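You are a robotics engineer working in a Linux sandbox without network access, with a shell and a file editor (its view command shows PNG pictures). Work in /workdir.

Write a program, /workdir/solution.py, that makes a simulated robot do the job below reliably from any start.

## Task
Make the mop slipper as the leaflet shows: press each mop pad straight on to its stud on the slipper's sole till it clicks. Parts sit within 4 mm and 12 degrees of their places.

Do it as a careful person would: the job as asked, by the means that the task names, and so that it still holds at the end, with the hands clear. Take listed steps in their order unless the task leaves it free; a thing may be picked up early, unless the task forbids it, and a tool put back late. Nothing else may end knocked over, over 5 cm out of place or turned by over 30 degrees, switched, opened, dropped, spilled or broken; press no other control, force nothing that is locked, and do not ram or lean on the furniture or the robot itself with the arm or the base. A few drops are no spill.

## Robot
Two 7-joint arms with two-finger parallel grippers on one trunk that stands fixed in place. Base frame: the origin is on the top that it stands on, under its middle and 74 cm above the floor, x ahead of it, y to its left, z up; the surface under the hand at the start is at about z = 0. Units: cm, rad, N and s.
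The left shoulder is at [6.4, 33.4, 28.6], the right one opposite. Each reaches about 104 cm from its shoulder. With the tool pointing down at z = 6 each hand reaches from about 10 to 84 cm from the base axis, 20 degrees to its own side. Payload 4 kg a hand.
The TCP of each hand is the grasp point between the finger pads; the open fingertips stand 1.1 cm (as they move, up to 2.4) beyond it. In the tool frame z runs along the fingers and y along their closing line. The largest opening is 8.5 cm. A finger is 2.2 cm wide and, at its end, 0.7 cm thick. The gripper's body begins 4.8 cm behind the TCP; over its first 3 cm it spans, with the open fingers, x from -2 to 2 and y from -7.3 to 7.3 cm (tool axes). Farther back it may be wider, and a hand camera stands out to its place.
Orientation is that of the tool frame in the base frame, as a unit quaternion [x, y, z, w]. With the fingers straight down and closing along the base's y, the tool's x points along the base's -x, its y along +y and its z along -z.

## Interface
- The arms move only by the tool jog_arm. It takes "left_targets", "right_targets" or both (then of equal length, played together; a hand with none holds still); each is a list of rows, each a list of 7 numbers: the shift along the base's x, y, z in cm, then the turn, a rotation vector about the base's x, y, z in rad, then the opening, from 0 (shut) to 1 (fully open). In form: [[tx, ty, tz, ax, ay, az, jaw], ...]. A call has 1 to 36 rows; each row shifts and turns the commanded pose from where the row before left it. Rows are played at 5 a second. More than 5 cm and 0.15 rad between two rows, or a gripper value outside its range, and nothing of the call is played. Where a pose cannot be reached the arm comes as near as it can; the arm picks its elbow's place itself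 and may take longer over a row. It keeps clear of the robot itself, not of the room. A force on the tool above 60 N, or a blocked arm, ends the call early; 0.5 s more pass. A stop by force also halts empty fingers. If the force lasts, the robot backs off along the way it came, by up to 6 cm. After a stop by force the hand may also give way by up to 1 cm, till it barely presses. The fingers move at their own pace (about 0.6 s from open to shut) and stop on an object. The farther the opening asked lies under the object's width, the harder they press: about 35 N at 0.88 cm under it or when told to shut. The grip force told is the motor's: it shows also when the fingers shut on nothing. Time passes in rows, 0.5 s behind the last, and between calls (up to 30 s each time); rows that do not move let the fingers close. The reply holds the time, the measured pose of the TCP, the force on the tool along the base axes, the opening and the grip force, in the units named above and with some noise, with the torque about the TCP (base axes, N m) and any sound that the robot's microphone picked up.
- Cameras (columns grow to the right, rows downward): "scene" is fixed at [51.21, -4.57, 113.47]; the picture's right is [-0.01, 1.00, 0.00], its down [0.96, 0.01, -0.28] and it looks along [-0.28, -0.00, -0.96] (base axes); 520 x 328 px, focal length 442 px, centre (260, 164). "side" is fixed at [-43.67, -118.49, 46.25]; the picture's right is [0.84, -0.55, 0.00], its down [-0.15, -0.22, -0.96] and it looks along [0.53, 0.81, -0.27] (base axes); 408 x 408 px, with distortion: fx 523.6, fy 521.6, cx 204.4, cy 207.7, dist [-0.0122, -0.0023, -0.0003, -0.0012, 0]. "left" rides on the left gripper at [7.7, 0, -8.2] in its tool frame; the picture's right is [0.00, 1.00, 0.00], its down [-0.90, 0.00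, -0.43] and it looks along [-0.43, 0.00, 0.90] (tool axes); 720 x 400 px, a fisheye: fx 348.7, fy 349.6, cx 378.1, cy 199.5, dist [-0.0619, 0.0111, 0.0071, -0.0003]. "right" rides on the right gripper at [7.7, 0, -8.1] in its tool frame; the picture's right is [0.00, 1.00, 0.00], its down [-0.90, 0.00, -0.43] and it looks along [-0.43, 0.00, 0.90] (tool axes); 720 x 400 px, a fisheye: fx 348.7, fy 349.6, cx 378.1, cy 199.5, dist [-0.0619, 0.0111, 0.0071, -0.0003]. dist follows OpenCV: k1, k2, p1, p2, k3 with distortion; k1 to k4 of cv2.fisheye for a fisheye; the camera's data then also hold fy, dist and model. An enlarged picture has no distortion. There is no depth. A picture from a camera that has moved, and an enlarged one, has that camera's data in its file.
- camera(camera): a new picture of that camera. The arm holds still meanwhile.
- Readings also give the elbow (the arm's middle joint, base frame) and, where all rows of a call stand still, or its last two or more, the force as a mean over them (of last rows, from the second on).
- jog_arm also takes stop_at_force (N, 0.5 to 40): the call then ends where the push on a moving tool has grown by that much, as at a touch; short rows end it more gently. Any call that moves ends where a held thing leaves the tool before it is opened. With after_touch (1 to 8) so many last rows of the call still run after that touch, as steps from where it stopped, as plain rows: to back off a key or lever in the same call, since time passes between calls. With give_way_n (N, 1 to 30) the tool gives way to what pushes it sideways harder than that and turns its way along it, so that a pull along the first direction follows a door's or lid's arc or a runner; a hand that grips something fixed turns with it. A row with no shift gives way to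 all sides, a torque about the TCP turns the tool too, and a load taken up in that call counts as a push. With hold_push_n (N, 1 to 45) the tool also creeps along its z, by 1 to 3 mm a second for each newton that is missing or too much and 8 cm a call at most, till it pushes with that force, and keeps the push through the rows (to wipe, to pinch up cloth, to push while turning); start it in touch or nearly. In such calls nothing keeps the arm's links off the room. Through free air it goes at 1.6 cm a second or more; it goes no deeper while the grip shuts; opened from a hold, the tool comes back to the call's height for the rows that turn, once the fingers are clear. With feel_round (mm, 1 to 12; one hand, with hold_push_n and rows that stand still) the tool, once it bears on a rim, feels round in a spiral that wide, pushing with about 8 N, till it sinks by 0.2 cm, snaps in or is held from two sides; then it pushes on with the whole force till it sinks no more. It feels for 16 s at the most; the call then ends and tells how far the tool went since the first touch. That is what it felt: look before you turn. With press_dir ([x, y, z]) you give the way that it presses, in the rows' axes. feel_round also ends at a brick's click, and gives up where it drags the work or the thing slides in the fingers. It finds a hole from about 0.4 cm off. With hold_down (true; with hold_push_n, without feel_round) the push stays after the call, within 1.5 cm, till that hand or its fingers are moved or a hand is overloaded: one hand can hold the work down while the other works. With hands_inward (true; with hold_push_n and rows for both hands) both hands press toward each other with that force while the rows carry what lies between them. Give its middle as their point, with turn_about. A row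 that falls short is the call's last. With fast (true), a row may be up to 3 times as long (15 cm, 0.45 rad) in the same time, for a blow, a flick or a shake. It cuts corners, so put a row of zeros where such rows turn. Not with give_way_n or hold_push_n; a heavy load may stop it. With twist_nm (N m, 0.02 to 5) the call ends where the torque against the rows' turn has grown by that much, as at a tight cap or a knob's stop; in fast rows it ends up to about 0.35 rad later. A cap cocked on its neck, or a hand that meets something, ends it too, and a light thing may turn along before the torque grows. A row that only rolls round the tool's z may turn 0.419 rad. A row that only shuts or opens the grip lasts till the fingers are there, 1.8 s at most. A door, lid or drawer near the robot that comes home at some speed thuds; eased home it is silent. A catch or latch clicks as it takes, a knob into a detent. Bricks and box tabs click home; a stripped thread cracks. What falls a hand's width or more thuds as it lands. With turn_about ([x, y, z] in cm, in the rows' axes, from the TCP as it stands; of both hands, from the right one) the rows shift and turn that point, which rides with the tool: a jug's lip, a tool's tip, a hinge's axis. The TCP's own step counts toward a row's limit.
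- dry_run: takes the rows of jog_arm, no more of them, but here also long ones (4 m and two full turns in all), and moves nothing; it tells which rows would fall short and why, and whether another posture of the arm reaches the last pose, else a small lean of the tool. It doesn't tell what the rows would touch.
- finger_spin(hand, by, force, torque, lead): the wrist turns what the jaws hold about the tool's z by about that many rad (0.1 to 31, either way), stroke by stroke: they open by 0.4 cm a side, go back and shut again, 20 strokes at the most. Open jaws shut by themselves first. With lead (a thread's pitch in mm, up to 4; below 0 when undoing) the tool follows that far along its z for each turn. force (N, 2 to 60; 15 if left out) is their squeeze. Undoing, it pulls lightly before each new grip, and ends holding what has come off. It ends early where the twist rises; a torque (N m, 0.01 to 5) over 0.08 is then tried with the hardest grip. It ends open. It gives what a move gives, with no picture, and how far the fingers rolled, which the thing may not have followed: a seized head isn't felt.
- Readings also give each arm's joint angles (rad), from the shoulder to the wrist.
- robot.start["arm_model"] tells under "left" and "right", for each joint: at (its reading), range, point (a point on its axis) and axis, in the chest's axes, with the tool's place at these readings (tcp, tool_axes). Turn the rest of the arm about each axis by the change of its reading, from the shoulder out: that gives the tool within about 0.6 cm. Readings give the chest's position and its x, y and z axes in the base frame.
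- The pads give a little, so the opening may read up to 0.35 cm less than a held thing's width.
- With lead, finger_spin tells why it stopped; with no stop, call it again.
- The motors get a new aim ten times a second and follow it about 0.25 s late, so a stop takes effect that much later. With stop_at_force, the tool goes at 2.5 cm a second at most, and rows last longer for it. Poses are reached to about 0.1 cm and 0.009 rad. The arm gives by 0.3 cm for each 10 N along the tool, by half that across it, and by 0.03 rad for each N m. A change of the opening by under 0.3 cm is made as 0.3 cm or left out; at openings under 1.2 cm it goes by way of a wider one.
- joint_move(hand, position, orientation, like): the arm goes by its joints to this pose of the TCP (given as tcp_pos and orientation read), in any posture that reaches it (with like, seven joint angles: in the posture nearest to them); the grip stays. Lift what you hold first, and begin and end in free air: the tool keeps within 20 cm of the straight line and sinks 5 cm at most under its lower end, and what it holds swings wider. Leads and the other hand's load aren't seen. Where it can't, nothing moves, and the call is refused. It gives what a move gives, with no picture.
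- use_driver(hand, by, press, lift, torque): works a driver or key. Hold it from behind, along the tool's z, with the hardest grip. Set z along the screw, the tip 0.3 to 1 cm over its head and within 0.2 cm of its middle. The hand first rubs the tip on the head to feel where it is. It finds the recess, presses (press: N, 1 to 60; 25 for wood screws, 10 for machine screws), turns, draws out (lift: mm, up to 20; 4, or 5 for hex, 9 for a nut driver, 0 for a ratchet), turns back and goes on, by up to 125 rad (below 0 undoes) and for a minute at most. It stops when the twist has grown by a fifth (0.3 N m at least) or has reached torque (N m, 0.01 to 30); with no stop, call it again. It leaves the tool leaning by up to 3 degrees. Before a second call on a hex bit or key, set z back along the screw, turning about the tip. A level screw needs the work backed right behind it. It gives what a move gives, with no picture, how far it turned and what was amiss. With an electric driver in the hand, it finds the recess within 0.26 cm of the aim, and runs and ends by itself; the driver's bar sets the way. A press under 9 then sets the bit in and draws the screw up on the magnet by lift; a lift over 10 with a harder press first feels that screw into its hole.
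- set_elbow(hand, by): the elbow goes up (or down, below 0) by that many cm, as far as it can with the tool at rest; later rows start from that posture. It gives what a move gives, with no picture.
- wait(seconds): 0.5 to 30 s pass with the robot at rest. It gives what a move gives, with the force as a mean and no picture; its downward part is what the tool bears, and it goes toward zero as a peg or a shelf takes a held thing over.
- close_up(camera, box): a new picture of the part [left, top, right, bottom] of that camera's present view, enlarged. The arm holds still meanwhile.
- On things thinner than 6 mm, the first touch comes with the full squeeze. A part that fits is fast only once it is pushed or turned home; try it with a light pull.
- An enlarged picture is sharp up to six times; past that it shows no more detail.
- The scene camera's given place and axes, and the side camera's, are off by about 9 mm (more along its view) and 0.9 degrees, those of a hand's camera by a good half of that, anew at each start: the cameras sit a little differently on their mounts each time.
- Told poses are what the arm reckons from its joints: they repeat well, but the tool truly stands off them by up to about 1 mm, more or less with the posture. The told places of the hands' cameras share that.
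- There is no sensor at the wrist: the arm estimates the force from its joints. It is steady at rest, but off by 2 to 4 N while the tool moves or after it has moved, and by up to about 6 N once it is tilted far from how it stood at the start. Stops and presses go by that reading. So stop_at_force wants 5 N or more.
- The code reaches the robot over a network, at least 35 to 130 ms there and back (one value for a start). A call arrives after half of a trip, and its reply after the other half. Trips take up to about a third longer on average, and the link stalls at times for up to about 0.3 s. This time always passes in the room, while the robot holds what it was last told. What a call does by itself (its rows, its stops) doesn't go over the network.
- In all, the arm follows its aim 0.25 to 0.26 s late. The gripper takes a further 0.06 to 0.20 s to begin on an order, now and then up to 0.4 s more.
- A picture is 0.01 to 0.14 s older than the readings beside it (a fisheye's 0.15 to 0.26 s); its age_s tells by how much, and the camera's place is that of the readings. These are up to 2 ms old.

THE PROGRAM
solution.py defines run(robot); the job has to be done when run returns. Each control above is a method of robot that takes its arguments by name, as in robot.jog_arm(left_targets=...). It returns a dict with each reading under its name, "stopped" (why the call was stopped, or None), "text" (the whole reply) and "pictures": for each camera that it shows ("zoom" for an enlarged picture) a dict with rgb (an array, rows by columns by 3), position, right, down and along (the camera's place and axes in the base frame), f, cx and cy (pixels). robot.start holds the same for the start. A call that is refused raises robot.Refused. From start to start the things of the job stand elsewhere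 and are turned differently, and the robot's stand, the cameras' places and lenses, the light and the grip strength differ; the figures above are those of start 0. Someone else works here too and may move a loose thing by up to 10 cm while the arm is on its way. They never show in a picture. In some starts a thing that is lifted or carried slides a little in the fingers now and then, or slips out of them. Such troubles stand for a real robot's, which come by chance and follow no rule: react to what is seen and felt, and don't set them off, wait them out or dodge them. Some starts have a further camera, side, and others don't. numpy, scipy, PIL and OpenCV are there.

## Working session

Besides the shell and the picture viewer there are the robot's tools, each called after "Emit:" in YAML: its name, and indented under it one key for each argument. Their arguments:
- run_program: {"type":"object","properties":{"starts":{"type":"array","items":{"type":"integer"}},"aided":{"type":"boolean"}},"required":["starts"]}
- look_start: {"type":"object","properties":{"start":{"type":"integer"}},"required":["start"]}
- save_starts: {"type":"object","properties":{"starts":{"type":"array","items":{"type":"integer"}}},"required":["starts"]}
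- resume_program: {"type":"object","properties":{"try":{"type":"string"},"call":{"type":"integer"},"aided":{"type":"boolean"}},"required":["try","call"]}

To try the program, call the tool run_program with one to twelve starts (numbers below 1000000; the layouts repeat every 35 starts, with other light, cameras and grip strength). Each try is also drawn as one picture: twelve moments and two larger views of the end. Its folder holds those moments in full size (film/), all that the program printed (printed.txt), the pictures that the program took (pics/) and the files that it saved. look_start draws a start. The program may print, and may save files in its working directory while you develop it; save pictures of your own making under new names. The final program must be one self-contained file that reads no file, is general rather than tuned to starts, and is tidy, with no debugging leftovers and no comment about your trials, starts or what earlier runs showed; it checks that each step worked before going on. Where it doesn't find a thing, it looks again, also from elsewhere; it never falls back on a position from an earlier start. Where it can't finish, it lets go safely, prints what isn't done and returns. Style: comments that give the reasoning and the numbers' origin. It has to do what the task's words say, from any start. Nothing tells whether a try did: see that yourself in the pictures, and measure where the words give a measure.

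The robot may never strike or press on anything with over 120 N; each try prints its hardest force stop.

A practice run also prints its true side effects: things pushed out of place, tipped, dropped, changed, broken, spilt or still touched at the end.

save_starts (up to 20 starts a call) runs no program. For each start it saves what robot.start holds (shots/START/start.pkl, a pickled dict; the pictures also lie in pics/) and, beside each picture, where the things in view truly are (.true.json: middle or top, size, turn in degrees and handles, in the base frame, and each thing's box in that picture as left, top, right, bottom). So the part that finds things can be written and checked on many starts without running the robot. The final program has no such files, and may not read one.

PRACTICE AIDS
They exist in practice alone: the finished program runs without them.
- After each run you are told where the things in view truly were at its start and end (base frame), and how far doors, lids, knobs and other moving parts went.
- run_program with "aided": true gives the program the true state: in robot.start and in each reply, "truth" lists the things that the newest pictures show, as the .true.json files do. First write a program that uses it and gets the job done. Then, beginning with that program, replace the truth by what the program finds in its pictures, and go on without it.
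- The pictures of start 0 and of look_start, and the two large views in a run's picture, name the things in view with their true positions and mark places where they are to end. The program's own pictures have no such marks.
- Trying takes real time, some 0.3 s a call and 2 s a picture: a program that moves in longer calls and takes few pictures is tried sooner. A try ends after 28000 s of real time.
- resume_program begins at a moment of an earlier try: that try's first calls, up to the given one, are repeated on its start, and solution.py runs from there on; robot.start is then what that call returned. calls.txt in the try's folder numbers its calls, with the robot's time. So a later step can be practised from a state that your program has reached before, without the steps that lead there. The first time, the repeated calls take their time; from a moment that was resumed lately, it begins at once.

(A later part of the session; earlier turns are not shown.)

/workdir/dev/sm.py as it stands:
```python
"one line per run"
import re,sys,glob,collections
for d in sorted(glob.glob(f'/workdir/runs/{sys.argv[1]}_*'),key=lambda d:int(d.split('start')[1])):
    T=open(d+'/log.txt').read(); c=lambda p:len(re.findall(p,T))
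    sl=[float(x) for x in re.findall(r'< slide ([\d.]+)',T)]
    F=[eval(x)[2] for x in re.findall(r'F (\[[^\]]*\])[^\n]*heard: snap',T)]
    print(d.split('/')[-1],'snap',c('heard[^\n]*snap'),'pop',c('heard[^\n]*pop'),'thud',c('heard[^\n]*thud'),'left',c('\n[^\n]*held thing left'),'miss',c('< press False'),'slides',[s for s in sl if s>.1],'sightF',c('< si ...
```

View /workdir/dev/v.png

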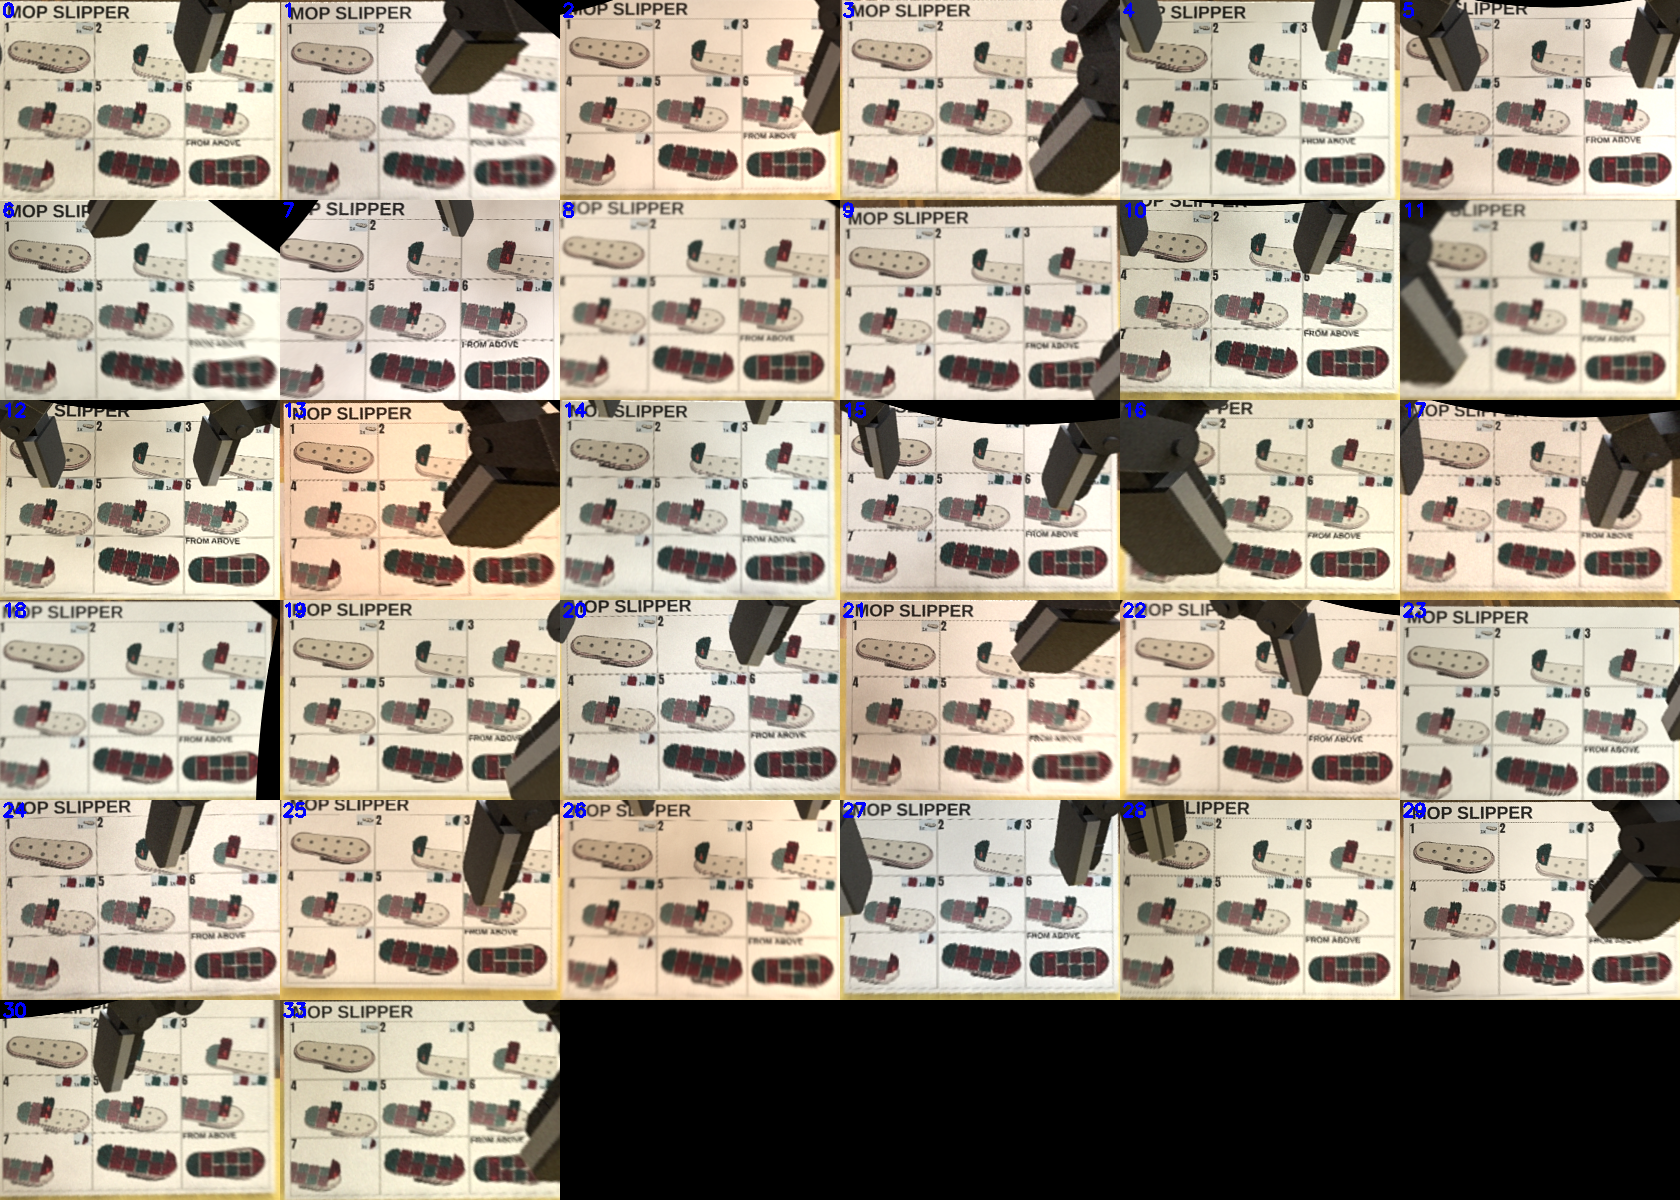

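Emit:
run_program:
  starts: [381,382,384,353,358,359,361,362,363,364,365,367]

```text
start 381: the program ran to its end; ended at 556 s after 345 calls; force stops 0; side effects: none; picture: runs/028_start381/film.png
truly, at the start (base frame, cm): teal heel mop pad middle [37.5, 41.1, 1.3], turned 148.0 degrees; red long mop pad middle [28.3, 63.5, 1.3], turned 32.0 degrees; teal square mop pad middle [20.1, -6.5, 1.3], turned -50.0 degrees; red square mop pad middle [25.0, 48.6, 1.3], turned -163.0 degrees; red square mop pad middle [22.9, -17.5, 1.3], turned 166.0 degrees; teal square mop pad middle [38.2, 31.4, 1.3], turned 15.0 degrees; teal square mop pad middle [14.9, 12.1, 1.3], turned 55.0 degrees; red square mop pad middle [36.5, -25.5, 1.3], turned 37.0 degrees; red toe mop pad middle [41.6, 5.6, 1.3], turned -79.0 degrees; studded slipper middle [27.8, 17.1, 4.9], turned -84.0 degrees; leaflet middle [56.6, 23.9, 13.3], turned -84.0 degrees
truly, at the end (base frame, cm): teal heel mop pad middle [26.4, 28.3, 9.5], turned -84.0 degrees; red long mop pad middle [26.9, 23.6, 9.5], turned -84.0 degrees; teal square mop pad middle [29.7, 19.4, 9.5], turned 6.0 degrees; red square mop pad middle [26.2, 10.0, 9.5], turned -174.0 degrees; red square mop pad middle [25.2, 18.9, 9.5], turned -174.0 degrees; teal square mop pad middle [25.7, 14.4, 9.5], turned 6.0 degrees; teal square mop pad middle [30.6, 10.5, 9.5], turned 5.0 degrees; red square mop pad middle [30.1, 14.9, 9.5], turned 6.0 degrees; red toe mop pad middle [29.4, 5.6, 9.5], turned -84.0 degrees

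start 382: the program ran to its end; ended at 720 s after 432 calls; force stops 0; side effects: none; picture: runs/028_start382/film.png
truly, at the start (base frame, cm): teal heel mop pad middle [31.1, 25.5, 1.3], turned 176.0 degrees; red long mop pad middle [25.8, 42.7, 1.3], turned -110.0 degrees; teal square mop pad middle [24.8, -25.7, 1.3], turned 100.0 degrees; red square mop pad middle [41.3, 4.6, 1.3], turned 133.0 degrees; red square mop pad middle [10.7, -12.0, 1.3], turned 4.0 degrees; teal square mop pad middle [15.6, 35.4, 1.3], turned -38.0 degrees; teal square mop pad middle [28.9, -42.7, 1.3], turned -175.0 degrees; red square mop pad middle [38.1, -20.3, 1.3], turned -106.0 degrees; red toe mop pad middle [42.0, -12.3, 1.3], turned 66.0 degrees; leaflet middle [59.6, -4.2, 13.3], turned -95.0 degrees; studded slipper middle [29.4, -0.1, 4.9], turned -95.0 degrees; grey denim patch middle [37.2, -66.0, 1.9], turned -115.0 degrees; dark denim patch middle [26.3, -64.7, 1.9], turned -73.0 degrees
truly, at the end (base frame, cm): teal heel mop pad middle [30.3, 11.1, 9.5], turned -94.0 degrees; red long mop pad middle [29.9, 6.4, 9.5], turned 85.0 degrees; teal square mop pad middle [31.7, 1.7, 9.5], turned 174.0 degrees; red square mop pad middle [26.4, -6.8, 9.5], turned 85.0 degrees; red square mop pad middle [27.2, 2.1, 9.5], turned 84.0 degrees; teal square mop pad middle [30.9, -7.2, 9.5], turned -95.0 degrees; teal square mop pad middle [26.8, -2.4, 9.5], turned 175.0 degrees; red square mop pad middle [31.3, -2.8, 9.5], turned -96.0 degrees; red toe mop pad middle [28.7, -11.7, 9.5], turned -96.0 degrees

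start 384: the program ran to its end; ended at 637 s after 388 calls; force stops 0; side effects: none; picture: runs/028_start384/film.png
truly, at the start (base frame, cm): teal heel mop pad middle [1.2, 22.3, 1.3], turned -11.0 degrees; red long mop pad middle [-8.8, 16.8, 1.3], turned 61.0 degrees; teal square mop pad middle [65.9, -21.2, 1.3], turned 173.0 degrees; red square mop pad middle [12.4, 16.6, 1.3], turned -6.0 degrees; red square mop pad middle [58.9, -43.0, 1.3], turned -153.0 degrees; teal square mop pad middle [2.3, -10.9, 1.3], turned 45.0 degrees; teal square mop pad middle [55.5, -21.5, 1.3], turned 126.0 degrees; red square mop pad middle [53.4, -33.8, 1.3], turned 63.0 degrees; red toe mop pad middle [49.7, -11.5, 1.3], turned -100.0 degrees; leaflet middle [50.1, 13.6, 13.3], turned -44.0 degrees; grey denim patch middle [68.7, -59.4, 1.9], turned -56.0 degrees; dark denim patch middle [76.7, -52.0, 1.9], turned -23.0 degrees; studded slipper middle [28.5, -8.9, 4.9], turned -45.0 degrees; grey denim patch middle [84.5, -44.4, 1.9], turned -64.0 degrees
truly, at the end (base frame, cm): teal heel mop pad middle [20.4, -1.1, 9.5], turned -44.0 degrees; red long mop pad middle [23.7, -4.4, 9.5], turned -45.0 degrees; teal square mop pad middle [35.0, -12.2, 9.5], turned -135.0 degrees; red square mop pad middle [25.4, -9.2, 9.5], turned -45.0 degrees; red square mop pad middle [31.8, -15.5, 9.5], turned -135.0 degrees; teal square mop pad middle [28.6, -12.3, 9.5], turned 46.0 degrees; teal square mop pad middle [28.5, -5.9, 9.5], turned 136.0 degrees; red square mop pad middle [31.8, -9.1, 9.5], turned 46.0 degrees; red toe mop pad middle [37.1, -16.8, 9.5], turned -47.0 degrees

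start 353: the program ran to its end; ended at 920 s after 523 calls; force stops 0; side effects: none; picture: runs/028_start353/film.png
truly, at the start (base frame, cm): teal heel mop pad middle [43.8, 17.8, 1.3], turned 153.0 degrees; red long mop pad middle [18.5, 47.1, 1.3], turned -45.0 degrees; teal square mop pad middle [39.6, -13.7, 1.3], turned 136.0 degrees; red square mop pad middle [28.1, 41.2, 1.3], turned 109.0 degrees; red square mop pad middle [15.1, -22.4, 1.3], turned 0.0 degrees; teal square mop pad middle [36.7, 46.9, 1.3], turned -100.0 degrees; teal square mop pad middle [29.7, -14.5, 1.3], turned -7.0 degrees; red square mop pad middle [35.6, -42.3, 1.3], turned -90.0 degrees; red toe mop pad middle [44.3, 0.5, 1.3], turned 53.0 degrees; studded slipper middle [31.4, 7.1, 4.9], turned -92.0 degrees; leaflet middle [61.5, 4.9, 13.3], turned -92.0 degrees; grey denim patch middle [42.7, -58.2, 1.9], turned -112.0 degrees
truly, at the end (base frame, cm): teal heel mop pad middle [31.7, 18.4, 9.5], turned -92.0 degrees; red long mop pad middle [31.5, 13.7, 9.5], turned -92.0 degrees; teal square mop pad middle [33.6, 9.1, 9.5], turned 177.0 degrees; red square mop pad middle [28.7, 0.3, 9.5], turned 87.0 degrees; red square mop pad middle [29.1, 9.3, 9.5], turned 88.0 degrees; teal square mop pad middle [33.2, 0.1, 9.5], turned 178.0 degrees; teal square mop pad middle [28.9, 4.8, 9.5], turned -2.0 degrees; red square mop pad middle [33.4, 4.6, 9.5], turned -2.0 degrees; red toe mop pad middle [31.3, -4.5, 9.5], turned -92.0 degrees

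start 358: the program ran to its end; ended at 468 s after 297 calls; force stops 0; side effects: none; picture: runs/028_start358/film.png
truly, at the start (base frame, cm): teal heel mop pad middle [44.2, 37.9, 1.3], turned 117.0 degrees; red long mop pad middle [42.4, 55.9, 1.3], turned -31.0 degrees; teal square mop pad middle [34.5, -20.4, 1.3], turned 29.0 degrees; red square mop pad middle [21.9, 55.5, 1.3], turned 162.0 degrees; red square mop pad middle [22.9, -17.2, 1.3], turned -169.0 degrees; teal square mop pad middle [35.0, 39.6, 1.3], turned 128.0 degrees; teal square mop pad middle [39.5, -8.7, 1.3], turned -45.0 degrees; red square mop pad middle [28.9, -6.8, 1.3], turned 53.0 degrees; red toe mop pad middle [45.6, 16.1, 1.3], turned 34.0 degrees; studded slipper middle [32.1, 17.6, 4.9], turned -90.0 degrees; leaflet middle [63.3, 11.5, 13.3], turned -93.0 degrees
truly, at the end (base frame, cm): teal heel mop pad middle [32.0, 28.8, 9.5], turned -89.0 degrees; red long mop pad middle [32.0, 24.1, 9.5], turned -90.0 degrees; teal square mop pad middle [34.2, 10.6, 9.5], turned 89.0 degrees; red square mop pad middle [29.7, 10.6, 9.5], turned 89.0 degrees; red square mop pad middle [34.2, 15.1, 9.5], turned -90.0 degrees; teal square mop pad middle [34.3, 19.6, 9.5], turned 89.0 degrees; teal square mop pad middle [29.7, 15.1, 9.5], turned -1.0 degrees; red square mop pad middle [29.8, 19.6, 9.5], turned 90.0 degrees; red toe mop pad middle [32.4, 5.9, 9.5], turned -91.0 degrees

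start 359: the program ran to its end; ended at 628 s after 365 calls; force stops 0; side effects: none; picture: runs/028_start359/film.png
truly, at the start (base frame, cm): teal heel mop pad middle [76.6, -10.5, 1.3], turned -11.0 degrees; red long mop pad middle [100.6, -3.2, 1.3], turned 79.0 degrees; teal square mop pad middle [18.3, 15.5, 1.3], turned 2.0 degrees; red square mop pad middle [62.3, -14.9, 1.3], turned 134.0 degrees; red square mop pad middle [48.6, 21.3, 1.3], turned 53.0 degrees; teal square mop pad middle [71.9, 12.3, 1.3], turned -38.0 degrees; teal square mop pad middle [9.5, 8.8, 1.3], turned 20.0 degrees; red square mop pad middle [18.9, -4.9, 1.3], turned -92.0 degrees; red toe mop pad middle [38.8, -12.6, 1.3], turned -48.0 degrees; studded slipper middle [52.9, 1.0, 4.9], turned 179.0 degrees; leaflet middle [58.2, -29.4, 13.3], turned 179.0 degrees
truly, at the end (base frame, cm): teal heel mop pad middle [64.2, 0.9, 9.5], turned 179.0 degrees; red long mop pad middle [59.5, 1.0, 9.5], turned -1.0 degrees; teal square mop pad middle [50.5, 3.5, 9.5], turned -91.0 degrees; red square mop pad middle [46.0, 3.6, 9.5], turned 179.0 degrees; red square mop pad middle [55.0, 3.4, 9.5], turned -1.0 degrees; teal square mop pad middle [54.9, -1.1, 9.5], turned -91.0 degrees; teal square mop pad middle [46.0, -0.9, 9.5], turned -2.0 degrees; red square mop pad middle [50.4, -1.0, 9.5], turned -91.0 degrees; red toe mop pad middle [41.3, 0.9, 9.5], turned 178.0 degrees

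start 361: the program ran to its end; ended at 914 s after 498 calls; force stops 0; side effects: none; picture: runs/028_start361/film.png
truly, at the start (base frame, cm): teal heel mop pad middle [37.5, 37.7, 1.3], turned -148.0 degrees; red long mop pad middle [39.7, 25.5, 1.3], turned -66.0 degrees; teal square mop pad middle [42.2, -19.0, 1.3], turned -119.0 degrees; red square mop pad middle [18.1, 20.0, 1.3], turned 114.0 degrees; red square mop pad middle [19.3, -32.5, 1.3], turned -118.0 degrees; teal square mop pad middle [13.0, 7.9, 1.3], turned 20.0 degrees; teal square mop pad middle [42.1, -11.5, 1.3], turned -155.0 degrees; red square mop pad middle [40.9, -45.4, 1.3], turned -14.0 degrees; red toe mop pad middle [16.4, -6.6, 1.3], turned 14.0 degrees; leaflet middle [61.8, 5.5, 13.3], turned -87.0 degrees; studded slipper middle [30.4, 1.6, 4.9], turned -87.0 degrees
truly, at the end (base frame, cm): teal heel mop pad middle [29.6, 12.8, 9.5], turned -86.0 degrees; red long mop pad middle [29.9, 8.1, 9.5], turned -87.0 degrees; teal square mop pad middle [28.2, -1.0, 9.5], turned -87.0 degrees; red square mop pad middle [28.0, 3.5, 9.5], turned 94.0 degrees; red square mop pad middle [28.5, -5.5, 9.5], turned -87.0 degrees; teal square mop pad middle [32.4, 3.8, 9.5], turned 94.0 degrees; teal square mop pad middle [33.0, -5.2, 9.5], turned -86.0 degrees; red square mop pad middle [32.7, -0.7, 9.5], turned 3.0 degrees; red toe mop pad middle [31.6, -10.0, 9.5], turned -86.0 degrees

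start 362: the program ran to its end; ended at 520 s after 321 calls; force stops 0; side effects: none; picture: runs/028_start362/film.png
truly, at the start (base frame, cm): teal heel mop pad middle [40.1, 41.3, 1.3], turned 110.0 degrees; red long mop pad middle [30.6, 50.6, 1.3], turned -159.0 degrees; teal square mop pad middle [25.4, -18.9, 1.3], turned -140.0 degrees; red square mop pad middle [44.7, 12.1, 1.3], turned -147.0 degrees; red square mop pad middle [41.0, -27.6, 1.3], turned 145.0 degrees; teal square mop pad middle [38.5, 31.5, 1.3], turned -17.0 degrees; teal square mop pad middle [32.2, -34.3, 1.3], turned -167.0 degrees; red square mop pad middle [11.7, -25.9, 1.3], turned -176.0 degrees; red toe mop pad middle [53.3, -23.1, 1.3], turned 64.0 degrees; leaflet middle [64.3, 7.8, 13.3], turned -91.0 degrees; studded slipper middle [32.5, 3.6, 4.9], turned -92.0 degrees
truly, at the end (base frame, cm): teal heel mop pad middle [32.6, 14.8, 9.5], turned -91.0 degrees; red long mop pad middle [32.5, 10.1, 9.5], turned 89.0 degrees; teal square mop pad middle [30.1, 1.2, 9.5], turned -91.0 degrees; red square mop pad middle [30.2, 5.7, 9.5], turned 179.0 degrees; red square mop pad middle [34.6, 1.1, 9.5], turned 180.0 degrees; teal square mop pad middle [34.7, 5.6, 9.5], turned -91.0 degrees; teal square mop pad middle [34.5, -3.4, 9.5], turned -92.0 degrees; red square mop pad middle [30.0, -3.3, 9.5], turned -92.0 degrees; red toe mop pad middle [32.6, -8.1, 9.5], turned -91.0 degrees

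start 363: the program ran to its end; ended at 1034 s after 562 calls; force stops 0; side effects: none; picture: runs/028_start363/film.png
truly, at the start (base frame, cm): teal heel mop pad middle [21.0, -16.4, 1.3], turned 40.0 degrees; red long mop pad middle [5.9, 10.6, 1.3], turned 14.0 degrees; teal square mop pad middle [68.4, 16.8, 1.3], turned -20.0 degrees; red square mop pad middle [-9.5, 4.0, 1.3], turned 137.0 degrees; red square mop pad middle [79.8, -6.8, 1.3], turned -121.0 degrees; teal square mop pad middle [38.0, 14.7, 1.3], turned -169.0 degrees; teal square mop pad middle [52.2, -11.4, 1.3], turned 148.0 degrees; red square mop pad middle [72.2, 4.3, 1.3], turned -148.0 degrees; red toe mop pad middle [39.6, -10.1, 1.3], turned 105.0 degrees; studded slipper middle [41.3, 2.0, 4.9], turned 4.0 degrees; leaflet middle [52.9, 31.9, 13.3], turned 4.0 degrees
truly, at the end (base frame, cm): teal heel mop pad middle [30.1, 0.9, 9.5], turned 5.0 degrees; red long mop pad middle [34.7, 1.3, 9.5], turned 5.0 degrees; teal square mop pad middle [48.0, 4.7, 9.5], turned -85.0 degrees; red square mop pad middle [48.4, 0.2, 9.5], turned 5.0 degrees; red square mop pad middle [43.5, 4.3, 9.5], turned -85.0 degrees; teal square mop pad middle [39.0, 3.9, 9.5], turned -175.0 degrees; teal square mop pad middle [43.9, -0.2, 9.5], turned -175.0 degrees; red square mop pad middle [39.4, -0.5, 9.5], turned -85.0 degrees; red toe mop pad middle [52.8, 3.4, 9.5], turned 5.0 degrees

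start 364: the program ran to its end; ended at 1049 s after 571 calls; force stops 0; side effects: none; picture: runs/028_start364/film.png
truly, at the start (base frame, cm): teal heel mop pad middle [23.9, 37.0, 1.3], turned -166.0 degrees; red long mop pad middle [5.6, 18.6, 1.3], turned 129.0 degrees; teal square mop pad middle [20.1, -29.0, 1.3], turned -155.0 degrees; red square mop pad middle [27.9, 24.0, 1.3], turned -20.0 degrees; red square mop pad middle [28.6, -40.6, 1.3], turned 18.0 degrees; teal square mop pad middle [9.2, -2.9, 1.3], turned 106.0 degrees; teal square mop pad middle [28.8, -27.4, 1.3], turned 94.0 degrees; red square mop pad middle [45.3, -39.3, 1.3], turned 175.0 degrees; red toe mop pad middle [37.3, -10.3, 1.3], turned 178.0 degrees; leaflet middle [52.1, 0.4, 13.3], turned -87.0 degrees; studded slipper middle [25.6, -3.7, 4.9], turned -87.0 degrees; grey denim patch middle [43.3, -67.6, 1.9], turned -106.0 degrees; dark denim patch middle [32.3, -68.0, 1.9], turned -65.0 degrees
truly, at the end (base frame, cm): teal heel mop pad middle [24.8, 7.5, 9.5], turned -86.0 degrees; red long mop pad middle [25.1, 2.9, 9.5], turned 94.0 degrees; teal square mop pad middle [23.4, -6.3, 9.5], turned -177.0 degrees; red square mop pad middle [27.9, -6.0, 9.5], turned -87.0 degrees; red square mop pad middle [23.7, -10.8, 9.5], turned 93.0 degrees; teal square mop pad middle [28.1, -10.5, 9.5], turned 4.0 degrees; teal square mop pad middle [27.6, -1.5, 9.5], turned 93.0 degrees; red square mop pad middle [23.1, -1.8, 9.5], turned -87.0 degrees; red toe mop pad middle [26.7, -15.2, 9.5], turned -88.0 degrees

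start 365: the program ran to its end; ended at 507 s after 307 calls; force stops 0; side effects: none; picture: runs/028_start365/film.png
truly, at the start (base frame, cm): teal heel mop pad middle [36.5, 39.0, 1.3], turned 163.0 degrees; red long mop pad middle [33.9, 54.4, 1.3], turned 42.0 degrees; teal square mop pad middle [20.9, -7.1, 1.3], turned 137.0 degrees; red square mop pad middle [41.0, 22.5, 1.3], turned -31.0 degrees; red square mop pad middle [33.9, -28.1, 1.3], turned 175.0 degrees; teal square mop pad middle [16.6, 18.3, 1.3], turned -88.0 degrees; teal square mop pad middle [47.4, -26.3, 1.3], turned -105.0 degrees; red square mop pad middle [43.6, 7.8, 1.3], turned 34.0 degrees; red toe mop pad middle [22.4, -17.1, 1.3], turned 146.0 degrees; studded slipper middle [30.0, 11.5, 4.9], turned -84.0 degrees; grey denim patch middle [51.0, -51.4, 1.9], turned -103.0 degrees; leaflet middle [60.6, 5.6, 13.3], turned -78.0 degrees; dark denim patch middle [40.1, -52.3, 1.9], turned -62.0 degrees; grey denim patch middle [29.2, -53.0, 1.9], turned -95.0 degrees
truly, at the end (base frame, cm): teal heel mop pad middle [28.6, 22.7, 9.5], turned -83.0 degrees; red long mop pad middle [29.2, 18.0, 9.5], turned -83.0 degrees; teal square mop pad middle [31.9, 13.8, 9.5], turned -174.0 degrees; red square mop pad middle [27.4, 13.3, 9.5], turned -83.0 degrees; red square mop pad middle [28.5, 4.4, 9.5], turned -174.0 degrees; teal square mop pad middle [33.0, 4.9, 9.5], turned -84.0 degrees; teal square mop pad middle [28.0, 8.8, 9.5], turned -83.0 degrees; red square mop pad middle [32.4, 9.3, 9.5], turned 6.0 degrees; red toe mop pad middle [31.8, 0.0, 9.5], turned -84.0 degrees

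start 367: the program ran to its end; ended at 598 s after 360 calls; force stops 0; side effects: none; picture: runs/028_start367/film.png
truly, at the start (base frame, cm): teal heel mop pad middle [19.4, 67.9, 1.3], turned -116.0 degrees; red long mop pad middle [48.8, 91.6, 1.3], turned -116.0 degrees; teal square mop pad middle [40.2, 15.4, 1.3], turned -14.0 degrees; red square mop pad middle [20.0, 41.6, 1.3], turned -82.0 degrees; red square mop pad middle [33.3, 19.6, 1.3], turned -177.0 degrees; teal square mop pad middle [28.6, 67.6, 1.3], turned -129.0 degrees; teal square mop pad middle [18.8, 16.1, 1.3], turned -1.0 degrees; red square mop pad middle [27.0, 1.6, 1.3], turned 162.0 degrees; red toe mop pad middle [42.6, 1.1, 1.3], turned -44.0 degrees; dark denim patch middle [30.7, -18.6, 1.9], turned -74.0 degrees; grey denim patch middle [41.6, -20.0, 1.9], turned -116.0 degrees; grey denim patch middle [20.0, -16.8, 1.9], turned -108.0 degrees; studded slipper middle [34.8, 45.9, 4.9], turned -96.0 degrees; dark denim patch middle [29.5, -30.6, 1.9], turned -100.0 degrees
truly, at the end (base frame, cm): teal heel mop pad middle [35.8, 57.1, 9.5], turned -96.0 degrees; red long mop pad middle [35.3, 52.5, 9.5], turned -96.0 degrees; teal square mop pad middle [32.1, 43.8, 9.5], turned -6.0 degrees; red square mop pad middle [31.6, 39.3, 9.5], turned -96.0 degrees; red square mop pad middle [32.6, 48.2, 9.5], turned -96.0 degrees; teal square mop pad middle [37.1, 47.8, 9.5], turned 174.0 degrees; teal square mop pad middle [36.1, 38.8, 9.5], turned -6.0 degrees; red square mop pad middle [36.6, 43.3, 9.5], turned -97.0 degrees; red toe mop pad middle [33.9, 34.3, 9.5], turned -97.0 degrees
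```

```bash
cd /workdir/dev && python3 sm.py 028 | head -100; wc -l src/*; cat build.sh
```

```text
028_start353 snap 9 pop 0 thud 1 left 3 miss 0 slides [0.22, 0.18, 0.21] sightF 0 takeF 1 stray 5 drag 0 unmeasured 0 setdown 6 search 0 refused 3 nostud 0 Fmax 24.7 after [] 
028_start358 snap 9 pop 0 thud 0 left 0 miss 0 slides [] sightF 0 takeF 0 stray 0 drag 0 unmeasured 0 setdown 0 search 0 refused 0 nostud 0 Fmax 21.3 after [] 
028_start359 snap 9 pop 0 thud 0 left 0 miss 0 slides [] sightF 0 takeF 0 stray 0 drag 0 unmeasured 0 setdown 2 search 0 refused 0 nostud 0 Fmax 22.7 after [] 
028_start361 snap 9 pop 0 thud 2 left 2 miss 0 slides [0.24] sightF 0 takeF 0 stray 6 drag 0 unmeasured 0 setdown 4 search 0 refused 0 nostud 0 Fmax 22.8 after [] 
028_start362 snap 9 pop 0 thud 0 left 0 miss 0 slides [] sightF 0 takeF 0 stray 0 drag 0 unmeasured 0 setdown 1 search 0 refused 0 nostud 0 Fmax 22.6 after [] 
028_start363 snap 9 pop 0 thud 1 left 4 miss 0 slides [0.22, 0.25] sightF 1 takeF 1 stray 7 drag 0 unmeasured 0 setdown 6 search 0 refused 0 nostud 0 Fmax 23.6 after [('8.56', '0.25')] 
028_start364 snap 9 pop 0 thud 0 left 2 miss 0 slides [0.25, 0.28] sightF 1 takeF 0 stray 6 drag 0 unmeasured 0 setdown 9 search 0 refused 0 nostud 0 Fmax 25.0 after [] 
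028_start365 snap 9 pop 0 thud 0 left 0 miss 0 slides [] sightF 0 takeF 0 stray 0 drag 0 unmeasured 0 setdown 0 search 0 refused 0 nostud 0 Fmax 21.8 after [] 
028_start367 snap 9 pop 0 thud 0 left 0 miss 0 slides [] sightF 0 takeF 1 stray 1 drag 0 unmeasured 0 setdown 3 search 1 refused 0 nostud 0 Fmax 21.3 after [] 
028_start381 snap 9 pop 0 thud 0 left 0 miss 0 slides [] sightF 0 takeF 0 stray 0 drag 0 unmeasured 0 setdown 2 search 0 refused 0 nostud 0 Fmax 25.0 after [] 
028_start382 snap 9 pop 0 thud 1 left 2 miss 0 slides [0.31] sightF 0 takeF 0 stray 3 drag 0 unmeasured 0 setdown 4 search 0 refused 0 nostud 0 Fmax 22.3 after [('8.66', '0.31')] 
028_start384 snap 9 pop 0 thud 0 left 2 miss 0 slides [] sightF 0 takeF 0 stray 3 drag 0 unmeasured 0 setdown 3 search 0 refused 0 nostud 0 Fmax 23.3 after [] 
   20 src/a_head.py
   82 src/b_kit.py
  137 src/c_kin.py
  241 src/d_room.py
  319 src/e_vision.py
   80 src/e_wstray.py
  167 src/f_hand.py
  674 src/g_job.py
 1720 total
#!/bin/bash
cd /workdir/dev; cat src/[a-g]_*.py $1 > ../solution.py; python3 -c "import ast;ast.parse(open('../solution.py').read())"; wc -l ../solution.py
```

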